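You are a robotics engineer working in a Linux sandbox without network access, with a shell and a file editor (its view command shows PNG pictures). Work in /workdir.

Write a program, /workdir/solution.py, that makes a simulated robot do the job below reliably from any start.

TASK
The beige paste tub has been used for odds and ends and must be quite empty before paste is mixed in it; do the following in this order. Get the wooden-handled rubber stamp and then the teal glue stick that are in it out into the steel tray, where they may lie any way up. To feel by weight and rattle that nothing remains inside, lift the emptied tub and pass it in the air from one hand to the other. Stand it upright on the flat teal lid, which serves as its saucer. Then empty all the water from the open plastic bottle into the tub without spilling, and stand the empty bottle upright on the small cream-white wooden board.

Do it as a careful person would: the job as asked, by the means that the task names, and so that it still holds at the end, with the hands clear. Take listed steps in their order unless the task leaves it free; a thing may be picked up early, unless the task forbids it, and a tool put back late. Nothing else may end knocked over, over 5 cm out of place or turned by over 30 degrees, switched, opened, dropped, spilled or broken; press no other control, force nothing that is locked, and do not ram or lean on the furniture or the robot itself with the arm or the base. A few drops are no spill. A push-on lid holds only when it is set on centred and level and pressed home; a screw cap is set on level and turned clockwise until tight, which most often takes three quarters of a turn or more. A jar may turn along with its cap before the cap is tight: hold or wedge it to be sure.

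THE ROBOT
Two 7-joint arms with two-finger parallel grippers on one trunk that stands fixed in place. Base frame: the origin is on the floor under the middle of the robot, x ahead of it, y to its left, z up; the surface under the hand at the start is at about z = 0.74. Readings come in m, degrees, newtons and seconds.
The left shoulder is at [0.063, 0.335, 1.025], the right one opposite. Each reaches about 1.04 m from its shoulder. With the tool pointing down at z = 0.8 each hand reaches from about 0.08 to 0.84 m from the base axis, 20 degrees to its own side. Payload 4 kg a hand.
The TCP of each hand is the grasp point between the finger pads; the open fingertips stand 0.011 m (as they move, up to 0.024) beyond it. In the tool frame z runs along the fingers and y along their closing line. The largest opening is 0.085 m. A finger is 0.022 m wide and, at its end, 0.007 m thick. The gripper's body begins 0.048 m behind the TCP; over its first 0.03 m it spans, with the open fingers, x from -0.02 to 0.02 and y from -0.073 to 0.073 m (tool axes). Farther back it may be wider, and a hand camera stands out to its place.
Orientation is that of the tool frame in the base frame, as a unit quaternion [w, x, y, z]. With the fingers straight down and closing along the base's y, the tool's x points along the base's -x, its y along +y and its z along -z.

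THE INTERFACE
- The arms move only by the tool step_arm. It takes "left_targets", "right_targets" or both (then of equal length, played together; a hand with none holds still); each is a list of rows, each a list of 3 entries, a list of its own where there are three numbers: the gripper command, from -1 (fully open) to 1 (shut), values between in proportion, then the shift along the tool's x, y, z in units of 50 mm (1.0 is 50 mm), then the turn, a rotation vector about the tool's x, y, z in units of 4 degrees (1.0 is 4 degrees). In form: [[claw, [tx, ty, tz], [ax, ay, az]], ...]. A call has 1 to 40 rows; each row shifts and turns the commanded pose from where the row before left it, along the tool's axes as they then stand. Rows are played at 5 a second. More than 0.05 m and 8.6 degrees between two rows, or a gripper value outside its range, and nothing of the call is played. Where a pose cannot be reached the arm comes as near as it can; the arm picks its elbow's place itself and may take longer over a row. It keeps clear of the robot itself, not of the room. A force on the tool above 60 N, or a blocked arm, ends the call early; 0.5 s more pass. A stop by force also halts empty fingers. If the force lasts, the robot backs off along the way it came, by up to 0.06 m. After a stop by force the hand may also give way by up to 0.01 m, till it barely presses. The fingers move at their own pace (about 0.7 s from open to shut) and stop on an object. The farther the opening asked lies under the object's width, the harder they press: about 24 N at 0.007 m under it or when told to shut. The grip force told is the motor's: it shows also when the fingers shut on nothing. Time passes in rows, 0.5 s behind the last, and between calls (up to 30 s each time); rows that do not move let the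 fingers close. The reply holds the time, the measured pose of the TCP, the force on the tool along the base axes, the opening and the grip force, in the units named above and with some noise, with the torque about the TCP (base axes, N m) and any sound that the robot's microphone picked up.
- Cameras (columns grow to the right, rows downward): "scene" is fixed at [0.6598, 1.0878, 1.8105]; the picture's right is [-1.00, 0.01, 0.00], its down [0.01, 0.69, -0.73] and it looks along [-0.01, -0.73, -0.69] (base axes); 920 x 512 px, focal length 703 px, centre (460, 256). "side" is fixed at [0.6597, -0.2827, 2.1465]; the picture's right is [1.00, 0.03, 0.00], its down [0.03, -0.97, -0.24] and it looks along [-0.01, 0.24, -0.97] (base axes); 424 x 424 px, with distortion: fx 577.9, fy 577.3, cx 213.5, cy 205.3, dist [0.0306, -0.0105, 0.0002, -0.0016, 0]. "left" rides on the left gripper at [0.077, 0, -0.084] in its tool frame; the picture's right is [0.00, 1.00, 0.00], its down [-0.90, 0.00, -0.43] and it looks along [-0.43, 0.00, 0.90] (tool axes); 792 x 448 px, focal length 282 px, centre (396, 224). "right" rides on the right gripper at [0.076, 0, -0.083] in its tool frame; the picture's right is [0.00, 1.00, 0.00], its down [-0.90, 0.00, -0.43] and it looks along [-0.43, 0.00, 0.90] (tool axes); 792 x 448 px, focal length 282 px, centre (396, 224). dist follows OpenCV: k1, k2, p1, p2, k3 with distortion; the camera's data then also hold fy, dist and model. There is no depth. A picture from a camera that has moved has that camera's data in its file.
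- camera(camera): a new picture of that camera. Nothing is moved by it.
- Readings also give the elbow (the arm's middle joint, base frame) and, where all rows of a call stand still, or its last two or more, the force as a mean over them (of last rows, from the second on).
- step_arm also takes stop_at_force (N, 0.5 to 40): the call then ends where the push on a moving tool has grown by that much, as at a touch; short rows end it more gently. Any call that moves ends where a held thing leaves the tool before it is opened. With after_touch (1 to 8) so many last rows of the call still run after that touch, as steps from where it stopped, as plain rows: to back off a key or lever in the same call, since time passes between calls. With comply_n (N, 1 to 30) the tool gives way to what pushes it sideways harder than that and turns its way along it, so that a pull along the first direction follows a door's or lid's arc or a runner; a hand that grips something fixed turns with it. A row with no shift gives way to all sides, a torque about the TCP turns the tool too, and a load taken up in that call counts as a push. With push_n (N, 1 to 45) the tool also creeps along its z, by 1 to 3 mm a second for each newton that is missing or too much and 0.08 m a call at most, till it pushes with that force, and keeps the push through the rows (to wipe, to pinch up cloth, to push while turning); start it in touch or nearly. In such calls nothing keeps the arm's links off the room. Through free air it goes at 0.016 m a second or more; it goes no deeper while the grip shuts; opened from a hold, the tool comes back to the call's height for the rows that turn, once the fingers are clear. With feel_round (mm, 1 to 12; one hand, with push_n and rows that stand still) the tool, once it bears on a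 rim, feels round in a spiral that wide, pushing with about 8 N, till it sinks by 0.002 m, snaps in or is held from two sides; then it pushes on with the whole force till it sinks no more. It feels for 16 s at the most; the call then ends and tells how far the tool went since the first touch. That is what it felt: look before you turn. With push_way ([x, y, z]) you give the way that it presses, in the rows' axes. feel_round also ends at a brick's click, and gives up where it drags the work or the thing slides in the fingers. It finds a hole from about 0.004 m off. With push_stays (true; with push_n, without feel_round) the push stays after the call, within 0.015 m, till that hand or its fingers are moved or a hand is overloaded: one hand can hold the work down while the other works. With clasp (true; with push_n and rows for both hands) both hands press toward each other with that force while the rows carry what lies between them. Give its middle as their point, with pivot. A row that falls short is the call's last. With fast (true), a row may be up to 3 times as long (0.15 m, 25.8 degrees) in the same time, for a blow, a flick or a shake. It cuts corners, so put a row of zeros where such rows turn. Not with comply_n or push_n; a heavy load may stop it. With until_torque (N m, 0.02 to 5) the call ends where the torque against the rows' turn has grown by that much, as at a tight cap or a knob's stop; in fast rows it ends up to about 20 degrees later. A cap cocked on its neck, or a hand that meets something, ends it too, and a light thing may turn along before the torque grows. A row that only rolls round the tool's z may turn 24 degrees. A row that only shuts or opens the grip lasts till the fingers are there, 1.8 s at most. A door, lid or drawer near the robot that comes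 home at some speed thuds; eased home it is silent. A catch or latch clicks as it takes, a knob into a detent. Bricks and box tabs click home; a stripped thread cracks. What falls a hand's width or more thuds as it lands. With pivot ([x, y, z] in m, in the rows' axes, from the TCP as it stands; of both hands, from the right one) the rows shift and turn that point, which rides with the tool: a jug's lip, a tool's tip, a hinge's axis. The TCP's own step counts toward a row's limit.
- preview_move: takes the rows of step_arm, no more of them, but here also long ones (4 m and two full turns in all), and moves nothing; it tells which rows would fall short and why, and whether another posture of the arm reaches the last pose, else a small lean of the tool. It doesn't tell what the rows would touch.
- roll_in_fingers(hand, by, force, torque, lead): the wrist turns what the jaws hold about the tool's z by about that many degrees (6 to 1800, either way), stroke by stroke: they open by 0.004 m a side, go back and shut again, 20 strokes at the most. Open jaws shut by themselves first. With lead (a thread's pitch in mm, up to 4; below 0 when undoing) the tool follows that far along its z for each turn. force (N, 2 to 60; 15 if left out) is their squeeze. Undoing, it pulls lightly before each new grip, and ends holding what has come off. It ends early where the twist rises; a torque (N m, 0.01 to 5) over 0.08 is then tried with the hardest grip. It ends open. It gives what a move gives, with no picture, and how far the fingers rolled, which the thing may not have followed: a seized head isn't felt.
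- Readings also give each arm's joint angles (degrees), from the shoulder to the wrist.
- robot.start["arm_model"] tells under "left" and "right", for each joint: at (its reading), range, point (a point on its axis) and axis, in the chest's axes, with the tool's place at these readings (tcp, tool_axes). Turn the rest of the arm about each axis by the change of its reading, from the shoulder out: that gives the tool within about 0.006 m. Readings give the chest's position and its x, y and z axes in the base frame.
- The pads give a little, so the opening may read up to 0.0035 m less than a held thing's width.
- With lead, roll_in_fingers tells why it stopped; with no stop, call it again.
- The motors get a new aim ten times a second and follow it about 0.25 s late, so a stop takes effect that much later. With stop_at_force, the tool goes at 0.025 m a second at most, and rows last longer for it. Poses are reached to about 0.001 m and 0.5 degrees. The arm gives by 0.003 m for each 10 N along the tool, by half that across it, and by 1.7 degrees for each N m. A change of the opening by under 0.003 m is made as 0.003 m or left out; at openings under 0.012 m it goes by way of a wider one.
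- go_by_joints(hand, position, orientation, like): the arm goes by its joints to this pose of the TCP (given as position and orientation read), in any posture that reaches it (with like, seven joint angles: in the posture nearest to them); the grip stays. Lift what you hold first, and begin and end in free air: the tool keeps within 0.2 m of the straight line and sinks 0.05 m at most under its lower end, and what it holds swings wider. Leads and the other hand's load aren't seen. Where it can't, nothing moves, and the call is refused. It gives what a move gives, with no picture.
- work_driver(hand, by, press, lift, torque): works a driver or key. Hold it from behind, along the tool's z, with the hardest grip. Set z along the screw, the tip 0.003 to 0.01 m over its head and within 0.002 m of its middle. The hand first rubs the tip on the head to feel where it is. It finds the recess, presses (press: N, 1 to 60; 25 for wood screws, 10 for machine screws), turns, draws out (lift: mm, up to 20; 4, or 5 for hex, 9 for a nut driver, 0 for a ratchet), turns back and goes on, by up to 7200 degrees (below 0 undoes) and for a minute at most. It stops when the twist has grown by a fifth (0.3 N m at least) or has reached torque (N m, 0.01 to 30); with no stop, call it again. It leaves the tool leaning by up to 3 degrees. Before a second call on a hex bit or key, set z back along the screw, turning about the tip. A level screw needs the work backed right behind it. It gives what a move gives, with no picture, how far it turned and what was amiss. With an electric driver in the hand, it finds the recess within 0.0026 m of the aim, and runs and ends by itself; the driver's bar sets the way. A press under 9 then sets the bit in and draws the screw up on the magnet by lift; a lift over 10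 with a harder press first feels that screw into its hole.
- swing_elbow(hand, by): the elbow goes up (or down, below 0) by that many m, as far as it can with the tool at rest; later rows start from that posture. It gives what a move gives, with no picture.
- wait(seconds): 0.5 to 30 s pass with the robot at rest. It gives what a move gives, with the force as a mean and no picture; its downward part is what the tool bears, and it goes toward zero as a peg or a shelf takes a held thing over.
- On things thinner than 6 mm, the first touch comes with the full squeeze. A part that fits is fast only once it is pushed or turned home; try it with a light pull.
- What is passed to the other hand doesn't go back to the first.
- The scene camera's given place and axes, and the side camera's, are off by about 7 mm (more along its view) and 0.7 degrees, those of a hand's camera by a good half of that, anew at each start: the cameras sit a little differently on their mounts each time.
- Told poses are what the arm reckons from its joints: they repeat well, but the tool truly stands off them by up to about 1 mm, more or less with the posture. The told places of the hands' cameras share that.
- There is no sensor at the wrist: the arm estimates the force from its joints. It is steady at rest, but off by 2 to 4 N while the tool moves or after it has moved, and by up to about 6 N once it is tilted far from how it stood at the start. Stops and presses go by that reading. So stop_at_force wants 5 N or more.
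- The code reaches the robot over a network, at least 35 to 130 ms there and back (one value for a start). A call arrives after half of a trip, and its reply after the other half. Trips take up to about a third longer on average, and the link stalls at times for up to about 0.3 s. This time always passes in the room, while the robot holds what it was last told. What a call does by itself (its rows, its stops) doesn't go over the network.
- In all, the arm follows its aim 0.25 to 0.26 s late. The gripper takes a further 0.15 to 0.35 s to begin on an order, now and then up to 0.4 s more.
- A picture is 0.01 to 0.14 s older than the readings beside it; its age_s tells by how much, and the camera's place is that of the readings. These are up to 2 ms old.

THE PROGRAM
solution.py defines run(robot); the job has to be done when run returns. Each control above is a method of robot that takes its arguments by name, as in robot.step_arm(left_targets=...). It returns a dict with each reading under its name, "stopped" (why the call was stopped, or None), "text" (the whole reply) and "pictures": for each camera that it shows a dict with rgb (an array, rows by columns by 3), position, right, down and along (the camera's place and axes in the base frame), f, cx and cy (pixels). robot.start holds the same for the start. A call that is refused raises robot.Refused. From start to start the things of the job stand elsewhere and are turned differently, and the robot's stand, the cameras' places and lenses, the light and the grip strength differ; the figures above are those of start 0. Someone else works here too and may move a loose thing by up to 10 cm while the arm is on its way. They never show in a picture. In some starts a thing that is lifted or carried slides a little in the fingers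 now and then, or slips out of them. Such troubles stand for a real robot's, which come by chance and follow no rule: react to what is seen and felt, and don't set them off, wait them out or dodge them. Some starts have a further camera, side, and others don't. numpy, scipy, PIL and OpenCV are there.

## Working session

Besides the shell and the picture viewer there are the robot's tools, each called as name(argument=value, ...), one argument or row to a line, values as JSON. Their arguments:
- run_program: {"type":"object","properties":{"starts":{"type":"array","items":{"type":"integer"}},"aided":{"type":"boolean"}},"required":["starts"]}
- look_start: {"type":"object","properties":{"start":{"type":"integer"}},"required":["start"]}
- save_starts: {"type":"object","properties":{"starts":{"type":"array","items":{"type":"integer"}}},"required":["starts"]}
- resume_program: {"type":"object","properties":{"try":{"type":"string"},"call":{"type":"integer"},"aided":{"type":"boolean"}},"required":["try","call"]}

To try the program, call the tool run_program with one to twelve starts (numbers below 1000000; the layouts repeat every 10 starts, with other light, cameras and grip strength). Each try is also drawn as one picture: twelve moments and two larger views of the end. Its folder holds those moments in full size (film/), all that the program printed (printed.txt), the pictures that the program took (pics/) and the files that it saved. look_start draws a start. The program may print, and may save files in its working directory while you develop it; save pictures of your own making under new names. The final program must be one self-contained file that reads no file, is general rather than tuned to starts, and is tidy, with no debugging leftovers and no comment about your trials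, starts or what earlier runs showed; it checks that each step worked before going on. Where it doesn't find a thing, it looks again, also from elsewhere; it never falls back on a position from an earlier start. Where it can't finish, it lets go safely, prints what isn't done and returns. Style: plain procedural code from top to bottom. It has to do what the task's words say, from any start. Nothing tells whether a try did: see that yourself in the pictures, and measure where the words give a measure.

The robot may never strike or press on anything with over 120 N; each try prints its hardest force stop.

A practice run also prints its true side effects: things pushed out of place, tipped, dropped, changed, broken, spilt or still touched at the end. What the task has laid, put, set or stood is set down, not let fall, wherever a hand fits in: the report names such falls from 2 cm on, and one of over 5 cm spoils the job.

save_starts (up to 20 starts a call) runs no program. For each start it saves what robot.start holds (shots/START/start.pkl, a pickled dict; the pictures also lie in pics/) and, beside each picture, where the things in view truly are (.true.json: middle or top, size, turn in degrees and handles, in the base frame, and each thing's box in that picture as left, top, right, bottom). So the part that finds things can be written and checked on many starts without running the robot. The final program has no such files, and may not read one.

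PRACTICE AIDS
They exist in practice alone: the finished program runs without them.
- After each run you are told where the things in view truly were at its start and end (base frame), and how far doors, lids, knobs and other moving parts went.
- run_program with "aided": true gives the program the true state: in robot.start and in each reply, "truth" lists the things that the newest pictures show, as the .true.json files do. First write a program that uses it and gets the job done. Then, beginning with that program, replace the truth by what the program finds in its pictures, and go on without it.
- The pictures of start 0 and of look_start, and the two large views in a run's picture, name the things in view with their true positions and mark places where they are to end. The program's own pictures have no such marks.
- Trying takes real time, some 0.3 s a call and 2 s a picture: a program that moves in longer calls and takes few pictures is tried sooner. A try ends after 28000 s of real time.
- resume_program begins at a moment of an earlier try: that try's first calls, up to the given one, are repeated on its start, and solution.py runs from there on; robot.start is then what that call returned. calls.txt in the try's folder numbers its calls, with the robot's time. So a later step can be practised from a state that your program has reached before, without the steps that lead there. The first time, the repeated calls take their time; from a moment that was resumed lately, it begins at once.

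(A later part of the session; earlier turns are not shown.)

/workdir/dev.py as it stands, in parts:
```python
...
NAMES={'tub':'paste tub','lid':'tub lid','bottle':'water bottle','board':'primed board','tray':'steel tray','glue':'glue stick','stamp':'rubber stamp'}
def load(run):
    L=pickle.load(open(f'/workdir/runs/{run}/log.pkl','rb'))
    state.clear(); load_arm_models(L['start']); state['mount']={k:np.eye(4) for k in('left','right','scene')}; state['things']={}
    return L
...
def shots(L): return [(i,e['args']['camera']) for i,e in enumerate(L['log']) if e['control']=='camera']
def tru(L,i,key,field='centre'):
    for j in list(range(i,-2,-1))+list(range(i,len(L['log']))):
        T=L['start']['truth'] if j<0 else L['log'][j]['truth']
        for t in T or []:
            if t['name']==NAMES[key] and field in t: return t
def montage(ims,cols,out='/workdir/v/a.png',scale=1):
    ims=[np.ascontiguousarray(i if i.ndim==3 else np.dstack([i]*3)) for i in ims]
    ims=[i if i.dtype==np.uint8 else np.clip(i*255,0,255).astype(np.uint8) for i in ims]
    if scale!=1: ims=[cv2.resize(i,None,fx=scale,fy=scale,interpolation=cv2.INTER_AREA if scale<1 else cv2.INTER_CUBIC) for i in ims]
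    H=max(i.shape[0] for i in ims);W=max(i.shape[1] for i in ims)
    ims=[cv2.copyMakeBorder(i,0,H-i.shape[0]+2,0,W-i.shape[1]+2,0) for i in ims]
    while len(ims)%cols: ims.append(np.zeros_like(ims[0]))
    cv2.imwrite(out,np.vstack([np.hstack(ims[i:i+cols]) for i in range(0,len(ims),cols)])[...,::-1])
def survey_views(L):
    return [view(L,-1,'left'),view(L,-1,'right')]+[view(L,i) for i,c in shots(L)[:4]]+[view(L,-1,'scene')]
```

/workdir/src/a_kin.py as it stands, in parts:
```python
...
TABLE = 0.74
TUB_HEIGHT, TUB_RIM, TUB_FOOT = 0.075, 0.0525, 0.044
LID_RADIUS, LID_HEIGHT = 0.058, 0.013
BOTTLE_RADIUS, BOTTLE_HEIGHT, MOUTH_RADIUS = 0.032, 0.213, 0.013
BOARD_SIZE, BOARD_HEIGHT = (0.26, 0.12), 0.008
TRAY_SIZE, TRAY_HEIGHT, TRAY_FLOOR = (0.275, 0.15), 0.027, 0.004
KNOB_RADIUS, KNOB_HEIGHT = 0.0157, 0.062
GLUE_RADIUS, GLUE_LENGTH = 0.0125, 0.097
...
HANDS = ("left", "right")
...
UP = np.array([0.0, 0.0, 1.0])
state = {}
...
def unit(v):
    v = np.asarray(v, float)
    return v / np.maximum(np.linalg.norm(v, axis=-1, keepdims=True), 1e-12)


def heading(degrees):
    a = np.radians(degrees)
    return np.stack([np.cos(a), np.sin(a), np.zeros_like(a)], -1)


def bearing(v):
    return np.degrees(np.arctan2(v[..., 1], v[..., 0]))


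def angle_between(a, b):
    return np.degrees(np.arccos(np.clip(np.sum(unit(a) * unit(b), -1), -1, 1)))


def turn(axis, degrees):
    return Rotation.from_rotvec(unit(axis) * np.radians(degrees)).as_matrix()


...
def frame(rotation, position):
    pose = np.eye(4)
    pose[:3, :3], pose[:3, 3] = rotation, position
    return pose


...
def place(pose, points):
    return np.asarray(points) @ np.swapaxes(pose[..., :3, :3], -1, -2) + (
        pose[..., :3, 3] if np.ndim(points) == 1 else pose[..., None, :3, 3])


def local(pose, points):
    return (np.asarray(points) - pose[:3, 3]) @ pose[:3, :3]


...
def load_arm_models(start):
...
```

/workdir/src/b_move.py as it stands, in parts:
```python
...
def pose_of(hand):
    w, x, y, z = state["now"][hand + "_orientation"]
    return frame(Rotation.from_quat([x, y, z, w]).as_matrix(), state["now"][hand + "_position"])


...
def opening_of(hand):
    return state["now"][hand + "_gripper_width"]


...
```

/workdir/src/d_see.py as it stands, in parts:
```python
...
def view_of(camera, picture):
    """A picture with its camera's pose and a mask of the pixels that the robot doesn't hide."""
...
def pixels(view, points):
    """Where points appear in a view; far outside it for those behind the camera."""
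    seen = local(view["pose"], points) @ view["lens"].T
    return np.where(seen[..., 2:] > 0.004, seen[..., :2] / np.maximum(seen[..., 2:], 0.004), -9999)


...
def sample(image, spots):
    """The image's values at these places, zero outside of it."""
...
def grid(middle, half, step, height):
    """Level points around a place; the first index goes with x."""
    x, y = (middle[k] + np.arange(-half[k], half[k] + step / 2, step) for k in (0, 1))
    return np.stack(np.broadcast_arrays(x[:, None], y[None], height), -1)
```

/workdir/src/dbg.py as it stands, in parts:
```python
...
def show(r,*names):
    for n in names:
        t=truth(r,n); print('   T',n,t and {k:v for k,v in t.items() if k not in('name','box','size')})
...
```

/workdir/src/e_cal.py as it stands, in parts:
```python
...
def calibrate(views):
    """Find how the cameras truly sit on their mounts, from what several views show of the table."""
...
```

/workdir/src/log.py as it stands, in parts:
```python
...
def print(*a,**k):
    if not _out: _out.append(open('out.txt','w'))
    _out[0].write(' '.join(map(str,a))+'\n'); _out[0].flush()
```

run_program(
  starts=[11,12,13,14,15,16],
  aided=true,
)

```text
start 11: the program ran to its end; ended at 188 s after 113 calls; force stops 0; side effects: none; picture: runs/009_start11/film.png
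truly, at the start (base frame, m): rubber stamp middle [0.623, -0.063, 0.791], turned -142.0 degrees; steel tray top [0.466, 0.218, 0.744], turned -166.0 degrees; glue stick middle [0.583, -0.095, 0.808], turned -139.0 degrees; paste tub middle [0.611, -0.071, 0.778], turned -140.0 degrees; tub lid middle [0.448, -0.133, 0.746], turned -5.0 degrees; water bottle middle [0.528, -0.288, 0.846], turned 46.0 degrees; primed board middle [0.88, 0.132, 0.744], turned 29.0 degrees; paper ball middle [0.509, -0.367, 0.757]
truly, at the end (base frame, m): rubber stamp middle [0.433, 0.212, 0.783], turned -106.0 degrees; steel tray top [0.466, 0.218, 0.744], turned -166.0 degrees; glue stick middle [0.383, 0.176, 0.792], turned -90.0 degrees; paste tub middle [0.45, -0.132, 0.791], turned -91.0 degrees; tub lid middle [0.448, -0.133, 0.746], turned -5.0 degrees; water bottle middle [0.877, 0.129, 0.855], turned -15.0 degrees; primed board middle [0.88, 0.132, 0.744], turned 29.0 degrees; ruler middle [0.611, 0.28, 0.764], turned -112.0 degrees; eraser middle [0.967, -0.102, 0.746], turned 71.0 degrees; HB pencil middle [0.814, -0.171, 0.744], turned -164.0 degrees; pot sharpener middle [0.532, 0.232, 0.76], turned -135.0 degrees; steel tray middle [0.466, 0.218, 0.753], turned -166.0 degrees
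truly, parts that move: shavings drawer slides from 0 (shut) to 46 (open) mm: 0 at the start, 0 to 0 on the way, 0 at the end; sharpener crank turns from 0 (shut) to 360 (open) degrees: 0 at the start, 0 to 0 on the way, 0 at the end

start 12: the program ran to its end; ended at 186 s after 111 calls; force stops 0; side effects: none; picture: runs/009_start12/film.png
truly, at the start (base frame, m): rubber stamp middle [0.694, -0.063, 0.791], turned -142.0 degrees; steel tray top [0.536, 0.218, 0.744], turned -166.0 degrees; glue stick middle [0.654, -0.095, 0.808], turned -139.0 degrees; paste tub middle [0.682, -0.071, 0.778], turned -140.0 degrees; tub lid middle [0.501, -0.102, 0.746], turned 33.0 degrees; water bottle middle [0.677, -0.263, 0.846], turned 96.0 degrees; primed board middle [0.952, 0.233, 0.744], turned -142.0 degrees; steel tray middle [0.536, 0.218, 0.753], turned -166.0 degrees; pot sharpener middle [0.603, 0.232, 0.76], turned -135.0 degrees; paper ball middle [0.579, -0.367, 0.757]
truly, at the end (base frame, m): rubber stamp middle [0.508, 0.211, 0.783], turned -106.0 degrees; steel tray top [0.536, 0.218, 0.744], turned -166.0 degrees; glue stick middle [0.453, 0.177, 0.792], turned -105.0 degrees; paste tub middle [0.501, -0.102, 0.791], turned -75.0 degrees; tub lid middle [0.501, -0.102, 0.746], turned 33.0 degrees; water bottle middle [0.892, 0.182, 0.854], turned 51.0 degrees; primed board middle [0.952, 0.233, 0.744], turned -142.0 degrees; ruler middle [0.681, 0.28, 0.764], turned -112.0 degrees; pot sharpener middle [0.603, 0.232, 0.76], turned -135.0 degrees; steel tray middle [0.536, 0.218, 0.753], turned -166.0 degrees

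start 13: the program ran to its end; ended at 185 s after 113 calls; force stops 0; side effects: none; picture: runs/009_start13/film.png
truly, at the start (base frame, m): rubber stamp middle [0.623, -0.063, 0.791], turned -142.0 degrees; steel tray top [0.466, 0.218, 0.744], turned -166.0 degrees; glue stick middle [0.583, -0.095, 0.808], turned -139.0 degrees; paste tub middle [0.611, -0.071, 0.778], turned -140.0 degrees; tub lid middle [0.475, -0.147, 0.746], turned 146.0 degrees; water bottle middle [0.619, -0.253, 0.846], turned -138.0 degrees; primed board middle [0.873, 0.148, 0.744], turned -50.0 degrees; steel tray middle [0.466, 0.218, 0.753], turned -166.0 degrees; pot sharpener middle [0.532, 0.232, 0.76], turned -135.0 degrees; paper ball middle [0.509, -0.367, 0.757]; ruler middle [0.611, 0.28, 0.764], turned -112.0 degrees
truly, at the end (base frame, m): rubber stamp middle [0.439, 0.211, 0.783], turned -105.0 degrees; steel tray top [0.466, 0.218, 0.744], turned -166.0 degrees; glue stick middle [0.384, 0.176, 0.792], turned -105.0 degrees; paste tub middle [0.474, -0.147, 0.791], turned -75.0 degrees; tub lid middle [0.475, -0.147, 0.746], turned 146.0 degrees; water bottle middle [0.875, 0.148, 0.855], turned -53.0 degrees; primed board middle [0.873, 0.148, 0.744], turned -50.0 degrees; ruler middle [0.611, 0.28, 0.764], turned -112.0 degrees; pot sharpener middle [0.532, 0.232, 0.76], turned -135.0 degrees; eraser middle [0.967, -0.102, 0.746], turned 71.0 degrees; steel tray middle [0.466, 0.218, 0.753], turned -166.0 degrees; HB pencil middle [0.814, -0.171, 0.744], turned -164.0 degrees
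truly, parts that move: sharpener crank turns from 0 (shut) to 360 (open) degrees: 0 at the start, 0 to 0 on the way, 0 at the end; shavings drawer slides from 0 (shut) to 46 (open) mm: 0 at the start, 0 to 0 on the way, 0 at the end

start 14: the program ran to its end; ended at 189 s after 110 calls; force stops 0; side effects: none; picture: runs/009_start14/film.png
truly, at the start (base frame, m): rubber stamp middle [0.659, -0.098, 0.791], turned -142.0 degrees; steel tray top [0.501, 0.183, 0.744], turned -166.0 degrees; glue stick middle [0.619, -0.13, 0.808], turned -139.0 degrees; paste tub middle [0.647, -0.106, 0.778], turned -140.0 degrees; tub lid middle [0.523, -0.201, 0.746], turned 93.0 degrees; water bottle middle [0.874, -0.365, 0.846], turned 101.0 degrees; primed board middle [0.919, 0.12, 0.744], turned 92.0 degrees; steel tray middle [0.501, 0.183, 0.753], turned -166.0 degrees; pot sharpener middle [0.568, 0.196, 0.76], turned -135.0 degrees; paper ball middle [0.544, -0.402, 0.757]; ruler middle [0.646, 0.244, 0.764], turned -112.0 degrees
truly, at the end (base frame, m): rubber stamp middle [0.471, 0.176, 0.783], turned -105.0 degrees; steel tray top [0.501, 0.183, 0.744], turned -166.0 degrees; glue stick middle [0.418, 0.142, 0.792], turned -105.0 degrees; paste tub middle [0.523, -0.201, 0.791], turned -61.0 degrees; tub lid middle [0.523, -0.201, 0.746], turned 93.0 degrees; water bottle middle [0.92, 0.121, 0.855], turned 133.0 degrees; primed board middle [0.919, 0.12, 0.744], turned 92.0 degrees; ruler middle [0.646, 0.244, 0.764], turned -112.0 degrees; pot sharpener middle [0.568, 0.196, 0.76], turned -135.0 degrees; eraser middle [1.002, -0.137, 0.746], turned 71.0 degrees; HB pencil middle [0.85, -0.207, 0.744], turned -164.0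 degrees

start 15: the program ran to its end; ended at 194 s after 113 calls; force stops 0; side effects: none; picture: runs/009_start15/film.png
truly, at the start (base frame, m): rubber stamp middle [0.623, -0.063, 0.791], turned -142.0 degrees; steel tray top [0.466, 0.218, 0.744], turned -166.0 degrees; glue stick middle [0.583, -0.095, 0.808], turned -139.0 degrees; paste tub middle [0.611, -0.071, 0.778], turned -140.0 degrees; tub lid middle [0.325, -0.006, 0.746], turned 76.0 degrees; water bottle middle [0.585, -0.233, 0.846], turned -95.0 degrees; primed board middle [0.905, 0.136, 0.744], turned -33.0 degrees; steel tray middle [0.466, 0.218, 0.753], turned -166.0 degrees; pot sharpener middle [0.532, 0.232, 0.76], turned -135.0 degrees; ruler middle [0.611, 0.28, 0.764], turned -112.0 degrees; paper ball middle [0.509, -0.367, 0.757]
truly, at the end (base frame, m): rubber stamp middle [0.438, 0.212, 0.783], turned -105.0 degrees; steel tray top [0.466, 0.218, 0.744], turned -166.0 degrees; glue stick middle [0.382, 0.177, 0.792], turned -105.0 degrees; paste tub middle [0.326, -0.005, 0.791], turned -89.0 degrees; tub lid middle [0.325, -0.006, 0.746], turned 76.0 degrees; water bottle middle [0.905, 0.137, 0.855], turned -155.0 degrees; primed board middle [0.905, 0.136, 0.744], turned -33.0 degrees; eraser middle [0.967, -0.102, 0.746], turned 71.0 degrees; HB pencil middle [0.814, -0.171, 0.744], turned -164.0 degrees; ruler middle [0.611, 0.28, 0.764], turned -112.0 degrees; pot sharpener middle [0.532, 0.232, 0.76], turned -135.0 degrees; steel tray middle [0.466, 0.218, 0.753], turned -166.0 degrees; lettered sheet middle [1.055, -0.102, 0.74], its own corners [[1.361, 0.065, 0.74], [0.732, 0.055, 0.74], [0.748, -0.269, 0.74], [1.378, -0.259, 0.74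]], 100% lying open
truly, parts that move: sharpener crank turns from 0 (shut) to 360 (open) degrees: 0 at the start, 0 to 0 on the way, 0 at the end; shavings drawer slides from 0 (shut) to 46 (open) mm: 0 at the start, 0 to 0 on the way, 0 at the end

start 16: the program ran to its end; ended at 185 s after 113 calls; force stops 0; side effects: none; picture: runs/009_start16/film.png
truly, at the start (base frame, m): rubber stamp middle [0.623, -0.134, 0.791], turned -142.0 degrees; steel tray top [0.466, 0.147, 0.744], turned -166.0 degrees; glue stick middle [0.583, -0.166, 0.808], turned -139.0 degrees; paste tub middle [0.611, -0.141, 0.778], turned -140.0 degrees; tub lid middle [0.367, -0.124, 0.746], turned 31.0 degrees; water bottle middle [0.628, -0.351, 0.846], turned 36.0 degrees; primed board middle [0.904, 0.069, 0.744], turned 64.0 degrees; paper ball middle [0.509, -0.438, 0.757]; steel tray middle [0.466, 0.147, 0.753], turned -166.0 degrees; pot sharpener middle [0.532, 0.161, 0.76], turned -135.0 degrees; sponge middle [0.41, -0.523, 0.756]
truly, at the end (base frame, m): rubber stamp middle [0.436, 0.14, 0.783], turned -120.0 degrees; steel tray top [0.466, 0.147, 0.744], turned -166.0 degrees; glue stick middle [0.384, 0.107, 0.792], turned -105.0 degrees; paste tub middle [0.367, -0.124, 0.791], turned -91.0 degrees; tub lid middle [0.367, -0.124, 0.746], turned 31.0 degrees; water bottle middle [0.906, 0.07, 0.855], turned 11.0 degrees; primed board middle [0.904, 0.069, 0.744], turned 64.0 degrees; eraser middle [0.967, -0.172, 0.746], turned 71.0 degrees; HB pencil middle [0.814, -0.242, 0.744], turned -164.0 degrees; lettered sheet middle [1.055, -0.173, 0.74], its own corners [[1.361, -0.006, 0.74], [0.732, -0.016, 0.74], [0.748, -0.34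, 0.74], [1.378, -0.33, 0.74]], 100% lying open; ruler middle [0.611, 0.209, 0.764], turned -112.0 degrees
```

```bash
cd /workdir && cat > an5.py <<'E'
from dev import *
# slides: the thing's true middle in the holding tool's frame, at calls where truth is fresh
for run in sys.argv[1:]:
    L=load(run); out=[]; ref={}
    for i,e in enumerate(L['log']):
        state['now']=e['now']
        for h in HANDS:
            for key in ('stamp','glue','tub','bottle'):
                t=[t for t in e['truth'] or [] if t['name']==NAMES[key] and 'centre' in t]
                w=opening_of(h); lo,hi={'stamp':(.027,.034),'glue':(.02,.027),'tub':(.002,.012),'bottle':(.05,.066)}[key]
                if not(lo<w<hi and e['now'][h+'_grasp_force']>10): ref.pop((h,key),None); continue
                if not t: continue
                c=local(pose_of(h),np.array(t[0]['centre']))
                if np.linalg.norm(c)>0.09: continue
                if (h,key) in ref and np.linalg.norm(c-ref[h,key])>0.0035: out.append(f"{key}/{h[0]}@{i}:{((c-ref[h,key])*1000).round().astype(int).tolist()}")
                ref[h,key]=c
    print(run,' '.join(out)[:400])
E
python an5.py 008_start{1..10} 009_start{11..16}
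```

```text
008_start1 bottle/r@91:[-5, -1, 0] bottle/r@104:[2, -1, -3]
008_start2 tub/l@64:[3, -2, -1]
008_start3 tub/l@66:[3, -3, 0]
008_start4 tub/l@64:[4, 1, 1]
008_start5 glue/r@40:[-6, -1, 8] tub/r@55:[5, 0, 3]
008_start6 
008_start7 bottle/r@101:[-2, 1, -3] bottle/r@104:[-20, -1, -5]
008_start8 
008_start9 
008_start10 bottle/r@107:[4, 0, -1] bottle/r@108:[-4, 0, 2]
009_start11 tub/r@56:[-3, 0, 4] bottle/r@91:[-5, -1, 0] bottle/r@98:[5, 0, -6] bottle/r@105:[-3, 0, -3]
009_start12 
009_start13 tub/l@65:[4, 2, 1]
009_start14 
009_start15 
009_start16 
```

```bash
cd /workdir && mv src/e_cal.py src/d_zcal.py && cat > src/e_fit.py <<'E'


# ---------------------------------------------------------------- fitting outlines to pictures

# Each colour as ranges of log(red / green), log(blue / green) and log(green), less the table's.
COLOURS = {"teal": ((-2.0, -0.62), (0.2, 0.72), (-1.5, 3)),
           "beige": ((-0.47, -0.17), (0.1, 0.41), (-1.5, 0.9)),
           "steel": ((-0.42, -0.14), (0.13, 0.45), (-1.2, 0.45)),
           "cream": ((-0.48, -0.24), (0.22, 0.5), (0.45, 3)),
           "wood": ((-0.19, 0.1), (-0.25, 0.17), (-0.6, 3)),
           "yellow": ((-0.45, 0.05), (-3.0, -0.3), (-0.3, 3)),
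           "label": ((-0.9, -0.22), (0.3, 2.0), (-1.0, 3))}


def solid(colour, rings):
    """A convex body, given by rings of points from the foot up, as its colour and its edges.

    Each edge is its middle, its direction and the normals of the faces on its two sides."""
    ahead = np.roll(rings, -1, 1)
    middles, sides = (rings + ahead) / 2, ahead - rings
    walls = unit(np.cross(sides[:-1] + sides[1:], np.diff(middles, axis=0)))
    cap = np.broadcast_to(UP, walls[:1].shape)
    faces = np.concatenate([-cap, walls, cap])
    level = np.stack([middles, sides, faces[:-1], faces[1:]], -2)
    upright = np.stack([(rings[1:] + rings[:-1]) / 2, np.diff(rings, axis=0), np.roll(walls, 1, 1), walls], -2)
    edges = np.concatenate([level.reshape(-1, 4, 3), upright.reshape(-1, 4, 3)])
    return colour, edges[angle_between(edges[:, 2], edges[:, 3]) > 0.5]


def lathed(colour, radii, heights, facets):
    radii, heights = np.broadcast_arrays(radii, heights)
    return solid(colour, radii[:, None, None] * heading(np.arange(facets) * 360 / facets) + heights[:, None, None] * UP)


def slab(colour, size, heights):
    corners = np.array([[1, 1, 0], [-1, 1, 0], [-1, -1, 0], [1, -1, 0]]) * [size[0] / 2, size[1] / 2, 0]
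    ring = np.vstack([np.linspace(corners[k - 1], corners[k], 8 if k % 2 == 0 else 14, endpoint=False) for k in range(4)])
    return solid(colour, ring + np.array(heights)[:, None, None] * UP)


def outlines():
    arc = np.radians(np.linspace(-60, 80, 8))
    return {"tub": [lathed("beige", np.linspace(TUB_FOOT, TUB_RIM, 5), np.linspace(0, TUB_HEIGHT, 5), 48)],
            "lid": [lathed("teal", LID_RADIUS, [0, LID_HEIGHT], 40)],
            "board": [slab("cream", BOARD_SIZE, [0, BOARD_HEIGHT])],
            "tray": [slab("steel", TRAY_SIZE, [0, TRAY_HEIGHT])],
            "stamp": [lathed("wood", KNOB_RADIUS * np.cos(arc), KNOB_HEIGHT + KNOB_RADIUS * np.sin(arc), 18)],
            "glue": [lathed("teal", [GLUE_RADIUS] * 5 + [0.009], [*np.linspace(0.057, 0.094, 5), GLUE_LENGTH], 18)],
            "bottle": [lathed("yellow", 0.016, [0.196, 0.202], 24),
                       lathed("label", BOTTLE_RADIUS, np.linspace(0.061, 0.11, 4), 24)]}


OUTLINES = outlines()


def note_table_colour(view):
    spots = pixels(view, grid((0.65, 0), (0.25, 0.35), 0.01, TABLE))
    colours = sample(view["rgb"], spots)[sample(view["free"], spots) > 0.99].astype(float)
    brown = (colours[:, 0] > 1.2 * colours[:, 1]) & (colours[:, 1] > 1.15 * colours[:, 2])
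    state["table colour"][view["camera"]] = np.log(np.median(colours[brown], 0) + 3).astype(np.float32)


def tones(view):
    """The picture in logarithms, less the table's colour, with the free mask as a fourth layer."""
    if "tones" not in view:
        smooth = cv2.GaussianBlur(view["rgb"].astype(np.float32), (0, 0), 0.6)
        view["tones"] = np.dstack([np.log(smooth + 3) - state["table colour"][view["camera"]], view["free"]])
    return view["tones"]


def coloured(view, colour):
    """How well each pixel fits a colour, from 0 to 1."""
    if colour not in view:
        red, green, blue, _ = np.moveaxis(tones(view), -1, 0)
        view[colour] = np.prod([np.clip(0.5 + np.minimum(value - low, high - value) / soft, 0, 1) for value, (low, high), soft
                                in zip((red - green, blue - green, green), COLOURS[colour], (0.08, 0.08, 0.2))], 0)
    return view[colour]


def agreement(view, name, poses, reach):
    """For each pose: the shares of a thing's outline that a view bears out, and that it shows at all."""
    to_camera = np.linalg.inv(view["pose"]) @ poses
    eyes = -np.einsum("bji,bj->bi", to_camera[:, :3, :3], to_camera[:, :3, 3])
    projection = (view["lens"] @ to_camera[:, :3]).astype(np.float32)
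    shares = np.zeros((2, len(poses)))
    for colour, edges in OUTLINES[name]:
        middle, along, one, two = np.moveaxis(edges, 1, 0)
        front, back = (eyes @ normal.T > (middle * normal).sum(1) for normal in (one, two))
        pose, edge = np.nonzero((front != back) | (front & ((one * two).sum(1) < 0.6)))
        ray = middle[edge] - eyes[pose]
        distance = np.linalg.norm(ray, axis=1)
        across = np.cross(along[edge], ray)
        length = np.linalg.norm(across, axis=1) + 1e-12
        out = np.sign((across * (one + two)[edge]).sum(1)) * np.maximum(reach, 1.3 * distance / view["lens"][0, 0])
        centre = np.einsum("nij,nj->ni", projection[pose, :, :3], middle[edge]) + projection[pose, :, 3]
        aside = np.einsum("nij,nj->ni", projection[pose, :, :3], across * (out / length)[:, None])
        probes = np.stack([centre - aside, centre + aside])
        spots = np.where(probes[..., 2:] > 0.01, probes[..., :2] / np.maximum(probes[..., 2:], 0.01), -9)
        (inner, outer), values = sample(coloured(view, colour), spots), sample(tones(view), spots)
        contrast = np.tanh(np.linalg.norm(values[0, :, :3] - values[1, :, :3], axis=1) / 0.5)
        crease = front[pose, edge] & back[pose, edge]
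        fit = np.where(crease, np.maximum(inner, outer) * contrast, inner * (1 - outer + contrast) / 2)
        weight = np.where(crease, 0.5, 1) * length / distance
        seen = weight * values[0, :, 3] * values[1, :, 3]
        whole = np.bincount(pose, weight, len(poses)) + 1e-9
        shares += [np.bincount(pose, value, len(poses)) / whole for value in (seen * fit, seen)]
    return shares / len(OUTLINES[name])


def support(views, name, poses, reach):
    """How strongly several views speak for each pose; what is hidden speaks neither for nor against."""
    total = np.zeros(len(poses))
    for view in views:
        fit, seen = agreement(view, name, poses, reach)
        grain = np.linalg.norm(poses[0, :3, 3] + 0.05 * UP - view["pose"][:3, 3]) / view["lens"][0, 0]
        total += (fit - 0.3 * seen) * min(1, max(reach, 0.001) / grain)
    return total


def fit_pose(views, name, pose, spread, pivot=None, rounds=9):
    """The pose near this one that the views bear out best, how well they do, and how much of it they show.

    The spread is how far to search, in m and degrees along and about the pivot's axes."""
    pivot = frame(np.eye(3), pose[:3, 3]) if pivot is None else pivot
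    spread = np.array(spread, float)
    random = np.random.default_rng(0)
    mean, cover = np.zeros(6), np.eye(6)
    for reach in np.geomspace(np.clip(spread[:3].max() / 2, 0.001, 0.008), 0.0003, rounds):
        values = random.multivariate_normal(mean, cover, 60 * np.count_nonzero(spread) + 40)
        values[0] = mean
        values[:, spread == 0] = 0
        changes = np.tile(np.eye(4), (len(values), 1, 1))
        changes[:, :3, 3] = values[:, :3] * spread[:3]
        changes[:, :3, :3] = Rotation.from_rotvec(values[:, 3:] * spread[3:], degrees=True).as_matrix()
        poses = pivot @ changes @ np.linalg.inv(pivot) @ pose
        best = np.argsort(0.002 * (values ** 2).sum(1) - support(views, name, poses, reach))[:len(values) // 8]
        mean, cover = values[best].mean(0), 0.2 * cover + 0.8 * np.cov(values[best].T)
    pose = poses[best[0]]
    fit, seen = np.transpose([agreement(view, name, pose[None], 0.001)[:, 0] for view in views])
    return pose, fit.sum() / (seen.sum() + 0.05), seen.max()


def search(views, name, level, middle=(0.65, 0), half=(0.45, 0.6)):
    """Like fit_pose, for a thing that stands upright anywhere in a patch at this level."""
    oblong = name in ("board", "tray")
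    step = 0.014 if oblong else 0.004 if name in ("stamp", "glue") else 0.008
    feet = grid(middle, half, step, level).reshape(-1, 3)
    colour, edges = OUTLINES[name][-1]
    core = feet[:, None] + edges[::len(edges) // 12, 0] * [0.6, 0.6, 1]
    shown, seen = (sum(sample(layer(view) * view["free"], pixels(view, core)).sum(1) for view in views)
                   for layer in (lambda view: coloured(view, colour), lambda view: 1))
    likely = np.argsort(-shown / (seen + 3))[:400 if oblong else 1500]
    poses = np.array([frame(turn(UP, yaw), feet[k]) for yaw in range(0, 180, 6 if oblong else 180) for k in likely])
    scores = np.concatenate([support(views, name, part, 0.6 * step) for part in np.array_split(poses, len(poses) // 1000 + 1)])
    found = []
    for _ in range(3):
        best = poses[np.argmax(scores)]
        found.append(fit_pose(views, name, best, [step, step, 0, 0, 0, 4 * oblong]))
        scores[np.linalg.norm(poses[:, :3, 3] - best[:3, 3], axis=1) < 3 * step] = -9
    return max(found, key=lambda result: support(views, name, result[0][None], 0.002)[0])
E
sed -i "s/state\['things'\]={}/state['things']={}; state['table colour']={}/" dev.py
cat >> dev.py <<'E'
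def ready(run,cal=True):
    L=load(run); V=survey_views(L)
    for v in (V[0],V[1],V[-1]): note_table_colour(v)
    if cal: calibrate(V)
    return L,V
def draw(v,name,pose,im=None,col=(255,0,255)):
    im=v['rgb'].copy() if im is None else im
    eye=local(pose,v['pose'][:3,3])
    for c,e in OUTLINES[name]:
        f,b=[((eye-e[:,0])*e[:,k]).sum(1)>0 for k in (2,3)]
        for p in pixels(v,place(pose,e[(f!=b)|(f&((e[:,2]*e[:,3]).sum(1)<0.6)),0])):
            if abs(p).max()<3000: cv2.circle(im,tuple(np.round(p*16).astype(int)),12,col,-1,cv2.LINE_AA,4)
    return im
def true_foot(L,i,key):
    t=tru(L,i,key,'top' if key=='tray' else 'centre')
    if key=='tray': return np.array([*t['top'][:2],TABLE]),t['yaw']
    return np.array(t['centre'])-UP*t['size'][2]/2,t['yaw']
E
cat > t9.py <<'E'
from dev import *
import time
for run in sys.argv[1:]:
    L,V=ready(run); out=[]
    for name in ('tub','lid','bottle','board','tray'):
        t=time.time(); p,q,s=search(V[:6],name,TABLE); f,y=true_foot(L,-1,name); e=(p[:3,3]-f)*1000
        out.append(f"{name} {e[0]:.1f},{e[1]:.1f}"+(f" {(bearing(p[:3,0])-y+90)%180-90:.1f}d" if name in('board','tray') else '')+f" q{q:.2f} s{s:.2f} {time.time()-t:.0f}s")
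    print(run[4:],' | '.join(out))
E
python t9.py 009_start{11..16}
```

```text
start11 tub -77.0,276.6 q0.28 s1.00 1s | lid -0.5,0.4 q0.71 s1.00 1s | bottle 573.8,287.7 q0.20 s0.43 1s | board 3.0,-0.2 -0.7d q0.75 s1.00 3s | tray -0.4,-1.0 0.3d q0.72 s1.00 3s
start12 tub -199.4,553.0 q0.27 s1.00 1s | lid 0.3,0.3 q0.70 s1.00 1s | bottle 0.9,0.4 q0.45 s1.00 1s | board 5.0,-0.2 -0.2d q0.88 s1.00 3s | tray 1.5,-0.9 0.3d q0.76 s1.00 3s
start13 tub -108.5,644.7 q0.31 s1.00 1s | lid -1.8,-0.5 q0.70 s1.00 1s | bottle -0.1,-1.2 q0.37 s1.00 1s | board -309.0,-648.5 -84.9d q0.47 s1.00 3s | tray -1.9,-2.3 0.6d q0.78 s1.00 3s
start14 tub -156.1,600.4 q0.25 s1.00 1s | lid -1.9,0.7 q0.74 s1.00 1s | bottle 2.1,-0.9 q0.55 s1.00 1s | board -319.4,-654.0 -47.0d q0.52 s1.00 3s | tray 0.4,0.9 0.5d q0.74 s1.00 3s
start15 tub -374.1,377.7 q0.28 s1.00 1s | lid 0.7,-1.1 q0.81 s1.00 1s | bottle 500.3,100.1 q0.16 s0.29 1s | board 2.8,-1.0 0.2d q0.75 s1.00 3s | tray 0.0,-1.5 0.3d q0.81 s1.00 3s
start16 tub -215.1,533.2 q0.29 s1.00 1s | lid 1.7,-0.3 q0.65 s1.00 1s | bottle -1.1,-0.1 q0.40 s1.00 1s | board 4.8,-3.3 -1.1d q0.64 s1.00 3s | tray 1.6,-0.7 0.2d q0.72 s1.00 3s
```

```bash
cd /workdir && cat > t10.py <<'E'
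from dev import *
ims=[]
for run,k in (('009_start11',5),('009_start13',4),('009_start15',5)):
    L,V=ready(run); v=V[k]; im=v['rgb']
    for name in ('tub','lid','bottle','board','tray'):
        f,y=true_foot(L,-1,name); im=draw(v,name,frame(turn(UP,y),f),im.copy())
    ims+= [im,np.dstack([coloured(v,'beige'),coloured(v,'cream'),coloured(v,'label')])*0.8+0.2*v['rgb']/255+coloured(v,'yellow')[...,None]]
montage(ims,2)
E
python t10.py
```

```text
(no output)
```

View /workdir/v/a.png

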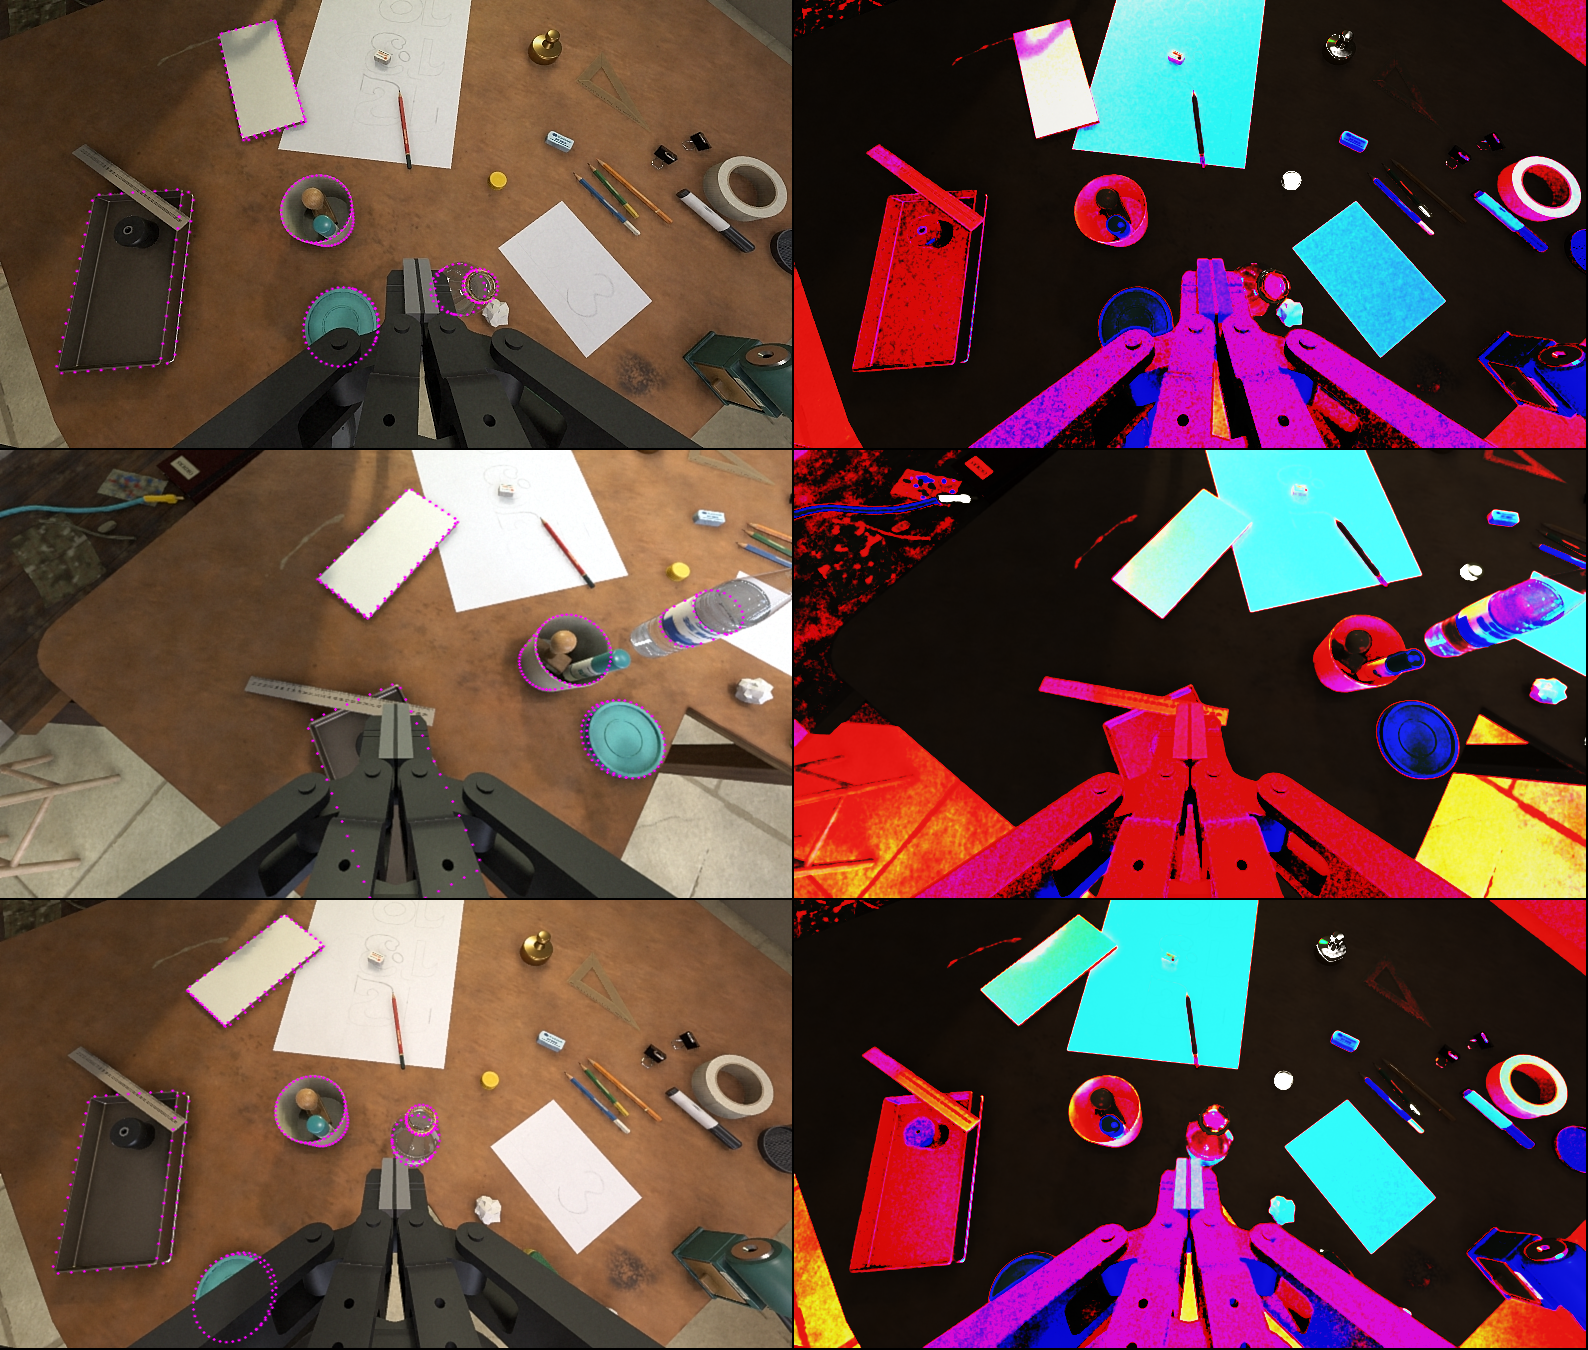

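```bash
cd /workdir && cat > t11.py <<'E'
from dev import *
import json
ring=heading(np.arange(0,360,10.))
for s in range(20):
    S=pickle.load(open(f'shots/{s}/start.pkl','rb')); state.clear(); load_arm_models(S); state.update({'mount':{k:np.eye(4) for k in('left','right','scene')},'table colour':{},'now':S})
    T={t['name']:t for f in glob.glob(f'shots/{s}/pics/*.true.json') for t in (lambda j:j if isinstance(j,list) else j.get('things',j.get('truth')))(json.load(open(f))) if 'centre' in t}
    out=[]
    for cam in ('left','right','scene'):
        v=view_of(cam,S['pictures'][cam]); note_table_colour(v)
        for c in (np.array(T['primed board']['centre']),np.array(T['paste tub']['centre'])*[1,1,0]+[0.22,0.0,TABLE]):
            p=pixels(v,c+ring*0.04); x=sample(tones(v),p); x=x[x[:,3]>0.99]
            out.append(f"{np.median(x[:,2]-x[:,1]):.2f},{np.median(x[:,1]):.1f}" if len(x)>8 else '   -    ')
        out.append('|')
    print(s,*out)
E
python t11.py
```

```text
0 0.34,0.6 0.44,0.9 |    -     0.45,0.9 | 0.34,0.6 0.44,0.9 |
1 0.39,0.8 0.39,0.8 |    -     0.44,1.0 | 0.33,1.0 0.42,1.0 |
2 0.33,0.9 0.43,1.0 |    -     0.42,1.0 | 0.34,0.9 0.42,1.1 |
3 0.36,0.9 0.45,1.0 |    -     0.46,0.9 | 0.36,0.9 0.45,0.9 |
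4 0.36,0.9 0.44,1.0 |    -     0.45,1.0 | 0.34,0.9 0.43,1.0 |
5 0.37,0.9    -     |    -     0.44,1.0 | 0.31,1.0 0.40,1.1 |
6 0.41,0.9 0.43,0.5 | 0.36,1.0 0.45,1.1 | 0.36,1.0 0.46,1.0 |
7 0.35,0.8 0.44,1.0 |    -     0.42,1.0 | 0.35,0.9 0.43,1.0 |
8 0.37,1.0 0.47,1.0 |    -     0.46,1.1 | 0.33,1.0 0.42,1.1 |
9 0.37,0.6 0.45,0.9 |    -     0.48,0.9 | 0.39,0.7 0.44,1.0 |
10 0.36,0.6 0.43,1.0 |    -     0.44,1.0 | 0.37,0.6 0.45,0.8 |
11 0.36,0.9 0.46,1.0 |    -     0.45,1.0 | 0.32,1.0 0.42,1.1 |
12 0.35,0.8 0.45,1.0 |    -     0.46,1.1 | 0.37,0.8 0.47,1.0 |
13 0.34,0.9 0.41,0.9 |    -     0.41,0.9 | 0.33,0.9 0.42,1.0 |
14 0.35,1.0 0.43,1.0 |    -     0.42,1.0 | 0.32,1.0 0.41,1.1 |
15 0.34,0.9 0.42,1.0 | 0.34,1.0 0.42,1.0 | 0.31,0.9 0.40,1.0 |
16 0.41,0.9 0.44,0.9 |    -     0.45,1.1 | 0.35,1.0 0.45,1.1 |
17 0.35,0.8 0.41,0.8 |    -     0.41,1.0 | 0.33,0.7 0.40,1.0 |
18 0.36,1.0 0.44,1.1 |    -     0.45,1.1 | 0.34,1.0 0.43,1.1 |
19 0.37,0.6 0.41,1.0 |    -     0.43,1.1 | 0.32,0.6 0.42,0.9 |
```

```bash
cd /workdir && python - <<'E'
s=open('src/e_fit.py').read()
s=s.replace('(0.22, 0.5), (0.45, 3))','(0.22, 0.43), (0.3, 3))')
s=s.replace('''    step = 0.014 if oblong else 0.004 if name in ("stamp", "glue") else 0.008
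''','''    step = {"stamp": 0.004, "glue": 0.004, "bottle": 0.006, "tub": 0.008, "lid": 0.008}.get(name, 0.014)
''')
s=s.replace('''    likely = np.argsort(-shown / (seen + 3))[:400 if oblong else 1500]
''','''    share = shown / (seen + 3)
    likely = np.flatnonzero(share >= min(0.35, 0.6 * share.max()))
''')
open('src/e_fit.py','w').write(s)
E
python t9.py 009_start{11..16} 008_start{7,8,9,10}
```

```text
start11 tub -0.5,0.2 q0.73 s1.00 2s | lid -0.5,0.4 q0.71 s1.00 1s | bottle 0.0,-0.3 q0.33 s1.00 2s | board 2.6,-0.1 -0.7d q0.78 s1.00 5s | tray -0.4,-1.0 0.3d q0.72 s1.00 4s
start12 tub 0.0,0.5 q0.70 s1.00 2s | lid 0.3,0.3 q0.70 s1.00 1s | bottle 0.9,0.4 q0.45 s1.00 2s | board 4.8,-0.0 -0.1d q0.94 s1.00 6s | tray 1.5,-0.9 0.3d q0.76 s1.00 3s
start13 tub -1.9,-0.2 q0.63 s1.00 2s | lid -1.8,-0.6 q0.70 s1.00 1s | bottle -0.2,-1.2 q0.37 s1.00 2s | board 0.4,-0.3 0.1d q0.83 s1.00 9s | tray -1.9,-2.3 0.6d q0.78 s1.00 4s
start14 tub -3.4,0.6 q0.60 s1.00 3s | lid -1.9,0.7 q0.74 s1.00 1s | bottle 2.1,-0.9 q0.55 s1.00 4s | board 4.6,1.3 0.0d q0.76 s1.00 12s | tray 0.4,0.9 0.5d q0.74 s1.00 4s
start15 tub -0.4,0.4 q0.73 s1.00 2s | lid 0.7,-1.1 q0.81 s1.00 1s | bottle -0.4,0.8 q0.39 s1.00 3s | board 2.6,-0.6 0.1d q0.79 s1.00 8s | tray 0.0,-1.5 0.3d q0.81 s1.00 4s
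start16 tub -0.4,-1.0 q0.70 s1.00 2s | lid 1.7,-0.3 q0.65 s1.00 1s | bottle -1.1,-0.1 q0.40 s1.00 3s | board 5.4,-2.9 -0.5d q0.70 s1.00 11s | tray 1.6,-0.7 0.2d q0.72 s1.00 4s
start7 tub -0.4,-0.1 q0.67 s1.00 3s | lid -0.5,0.7 q0.82 s1.00 1s | bottle 3.1,-1.9 q0.48 s1.00 3s | board 6.3,0.5 -0.0d q0.96 s1.00 9s | tray 3.2,3.1 0.3d q0.62 s1.00 5s
start8 tub -1.3,-0.3 q0.77 s1.00 2s | lid -1.0,0.4 q0.63 s1.00 1s | bottle -1.5,-0.1 q0.41 s1.00 3s | board 3.6,-0.5 -0.2d q0.80 s1.00 8s | tray -0.9,-0.6 0.1d q0.66 s1.00 5s
start9 tub -0.1,-1.2 q0.73 s0.92 3s | lid -0.2,-0.5 q0.74 s1.00 1s | bottle 1.4,-2.5 q0.44 s1.00 3s | board 5.8,-2.0 0.2d q0.90 s1.00 11s | tray 0.4,0.0 0.0d q0.68 s1.00 7s
start10 tub -1.1,-0.5 q0.67 s1.00 2s | lid -1.7,-0.3 q0.85 s1.00 1s | bottle 1.5,-2.3 q0.41 s1.00 3s | board 6.5,-0.6 -0.5d q0.94 s1.00 10s | tray -0.1,1.7 0.1d q0.69 s1.00 5s
```

```bash
cd /workdir && sed -i 's/slab("cream", BOARD_SIZE, \[0, BOARD_HEIGHT\])/slab("cream", BOARD_SIZE, [0.8 * BOARD_HEIGHT, BOARD_HEIGHT])/' src/e_fit.py && cat >> dev.py <<'E'
def crop(v,im,c,r=0.075,n=200,m=None):
    p=pixels(v,c); d=np.linalg.norm(c-v['pose'][:3,3]); h=r/d*v['lens'][0,0]*1.15; m=m or n
    g=np.stack(np.meshgrid(np.linspace(-h,h,n),np.linspace(-h,h,m)*m/n),-1)+p
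    return sample(im,g)
E
cat > t12.py <<'E'
from dev import *
A=[];B=[]
for run in ('009_start12','009_start15'):
    L,V=ready(run); sh=shots(L); f,y=true_foot(L,-1,'bottle')
    for v in (V[0],V[1],V[6],view(L,sh[30][0])):
        A.append(crop(v,v['rgb'],f+UP*0.13,0.06,195,330))
        t=tones(v); B.append(crop(v,np.dstack([coloured(v,'yellow'),coloured(v,'label')*0.7,np.clip((t[...,2]-t[...,1]-0.5)/0.3,0,1)]),f+UP*0.13,0.06,195,330))
        p=pixels(v,f+UP*0.199+0.016*heading(bearing(v['pose'][:3,3]-f)+np.arange(-60,61,10.))); x=sample(t,p); print(np.median([x[:,0]-x[:,1],x[:,2]-x[:,1],x[:,1]],1).round(2),end=' ')
montage(A+B,8)
E
python t12.py
```

```text
[-0.15 -0.32  0.41] [-0.17 -0.24  0.72] [-0.18 -0.44  0.63] [-0.14 -0.92  0.52] [-0.16 -0.59  0.38] [-0.18 -0.25  0.57] [-0.17 -0.11  0.54] [-0.15 -0.88  0.54] 
```

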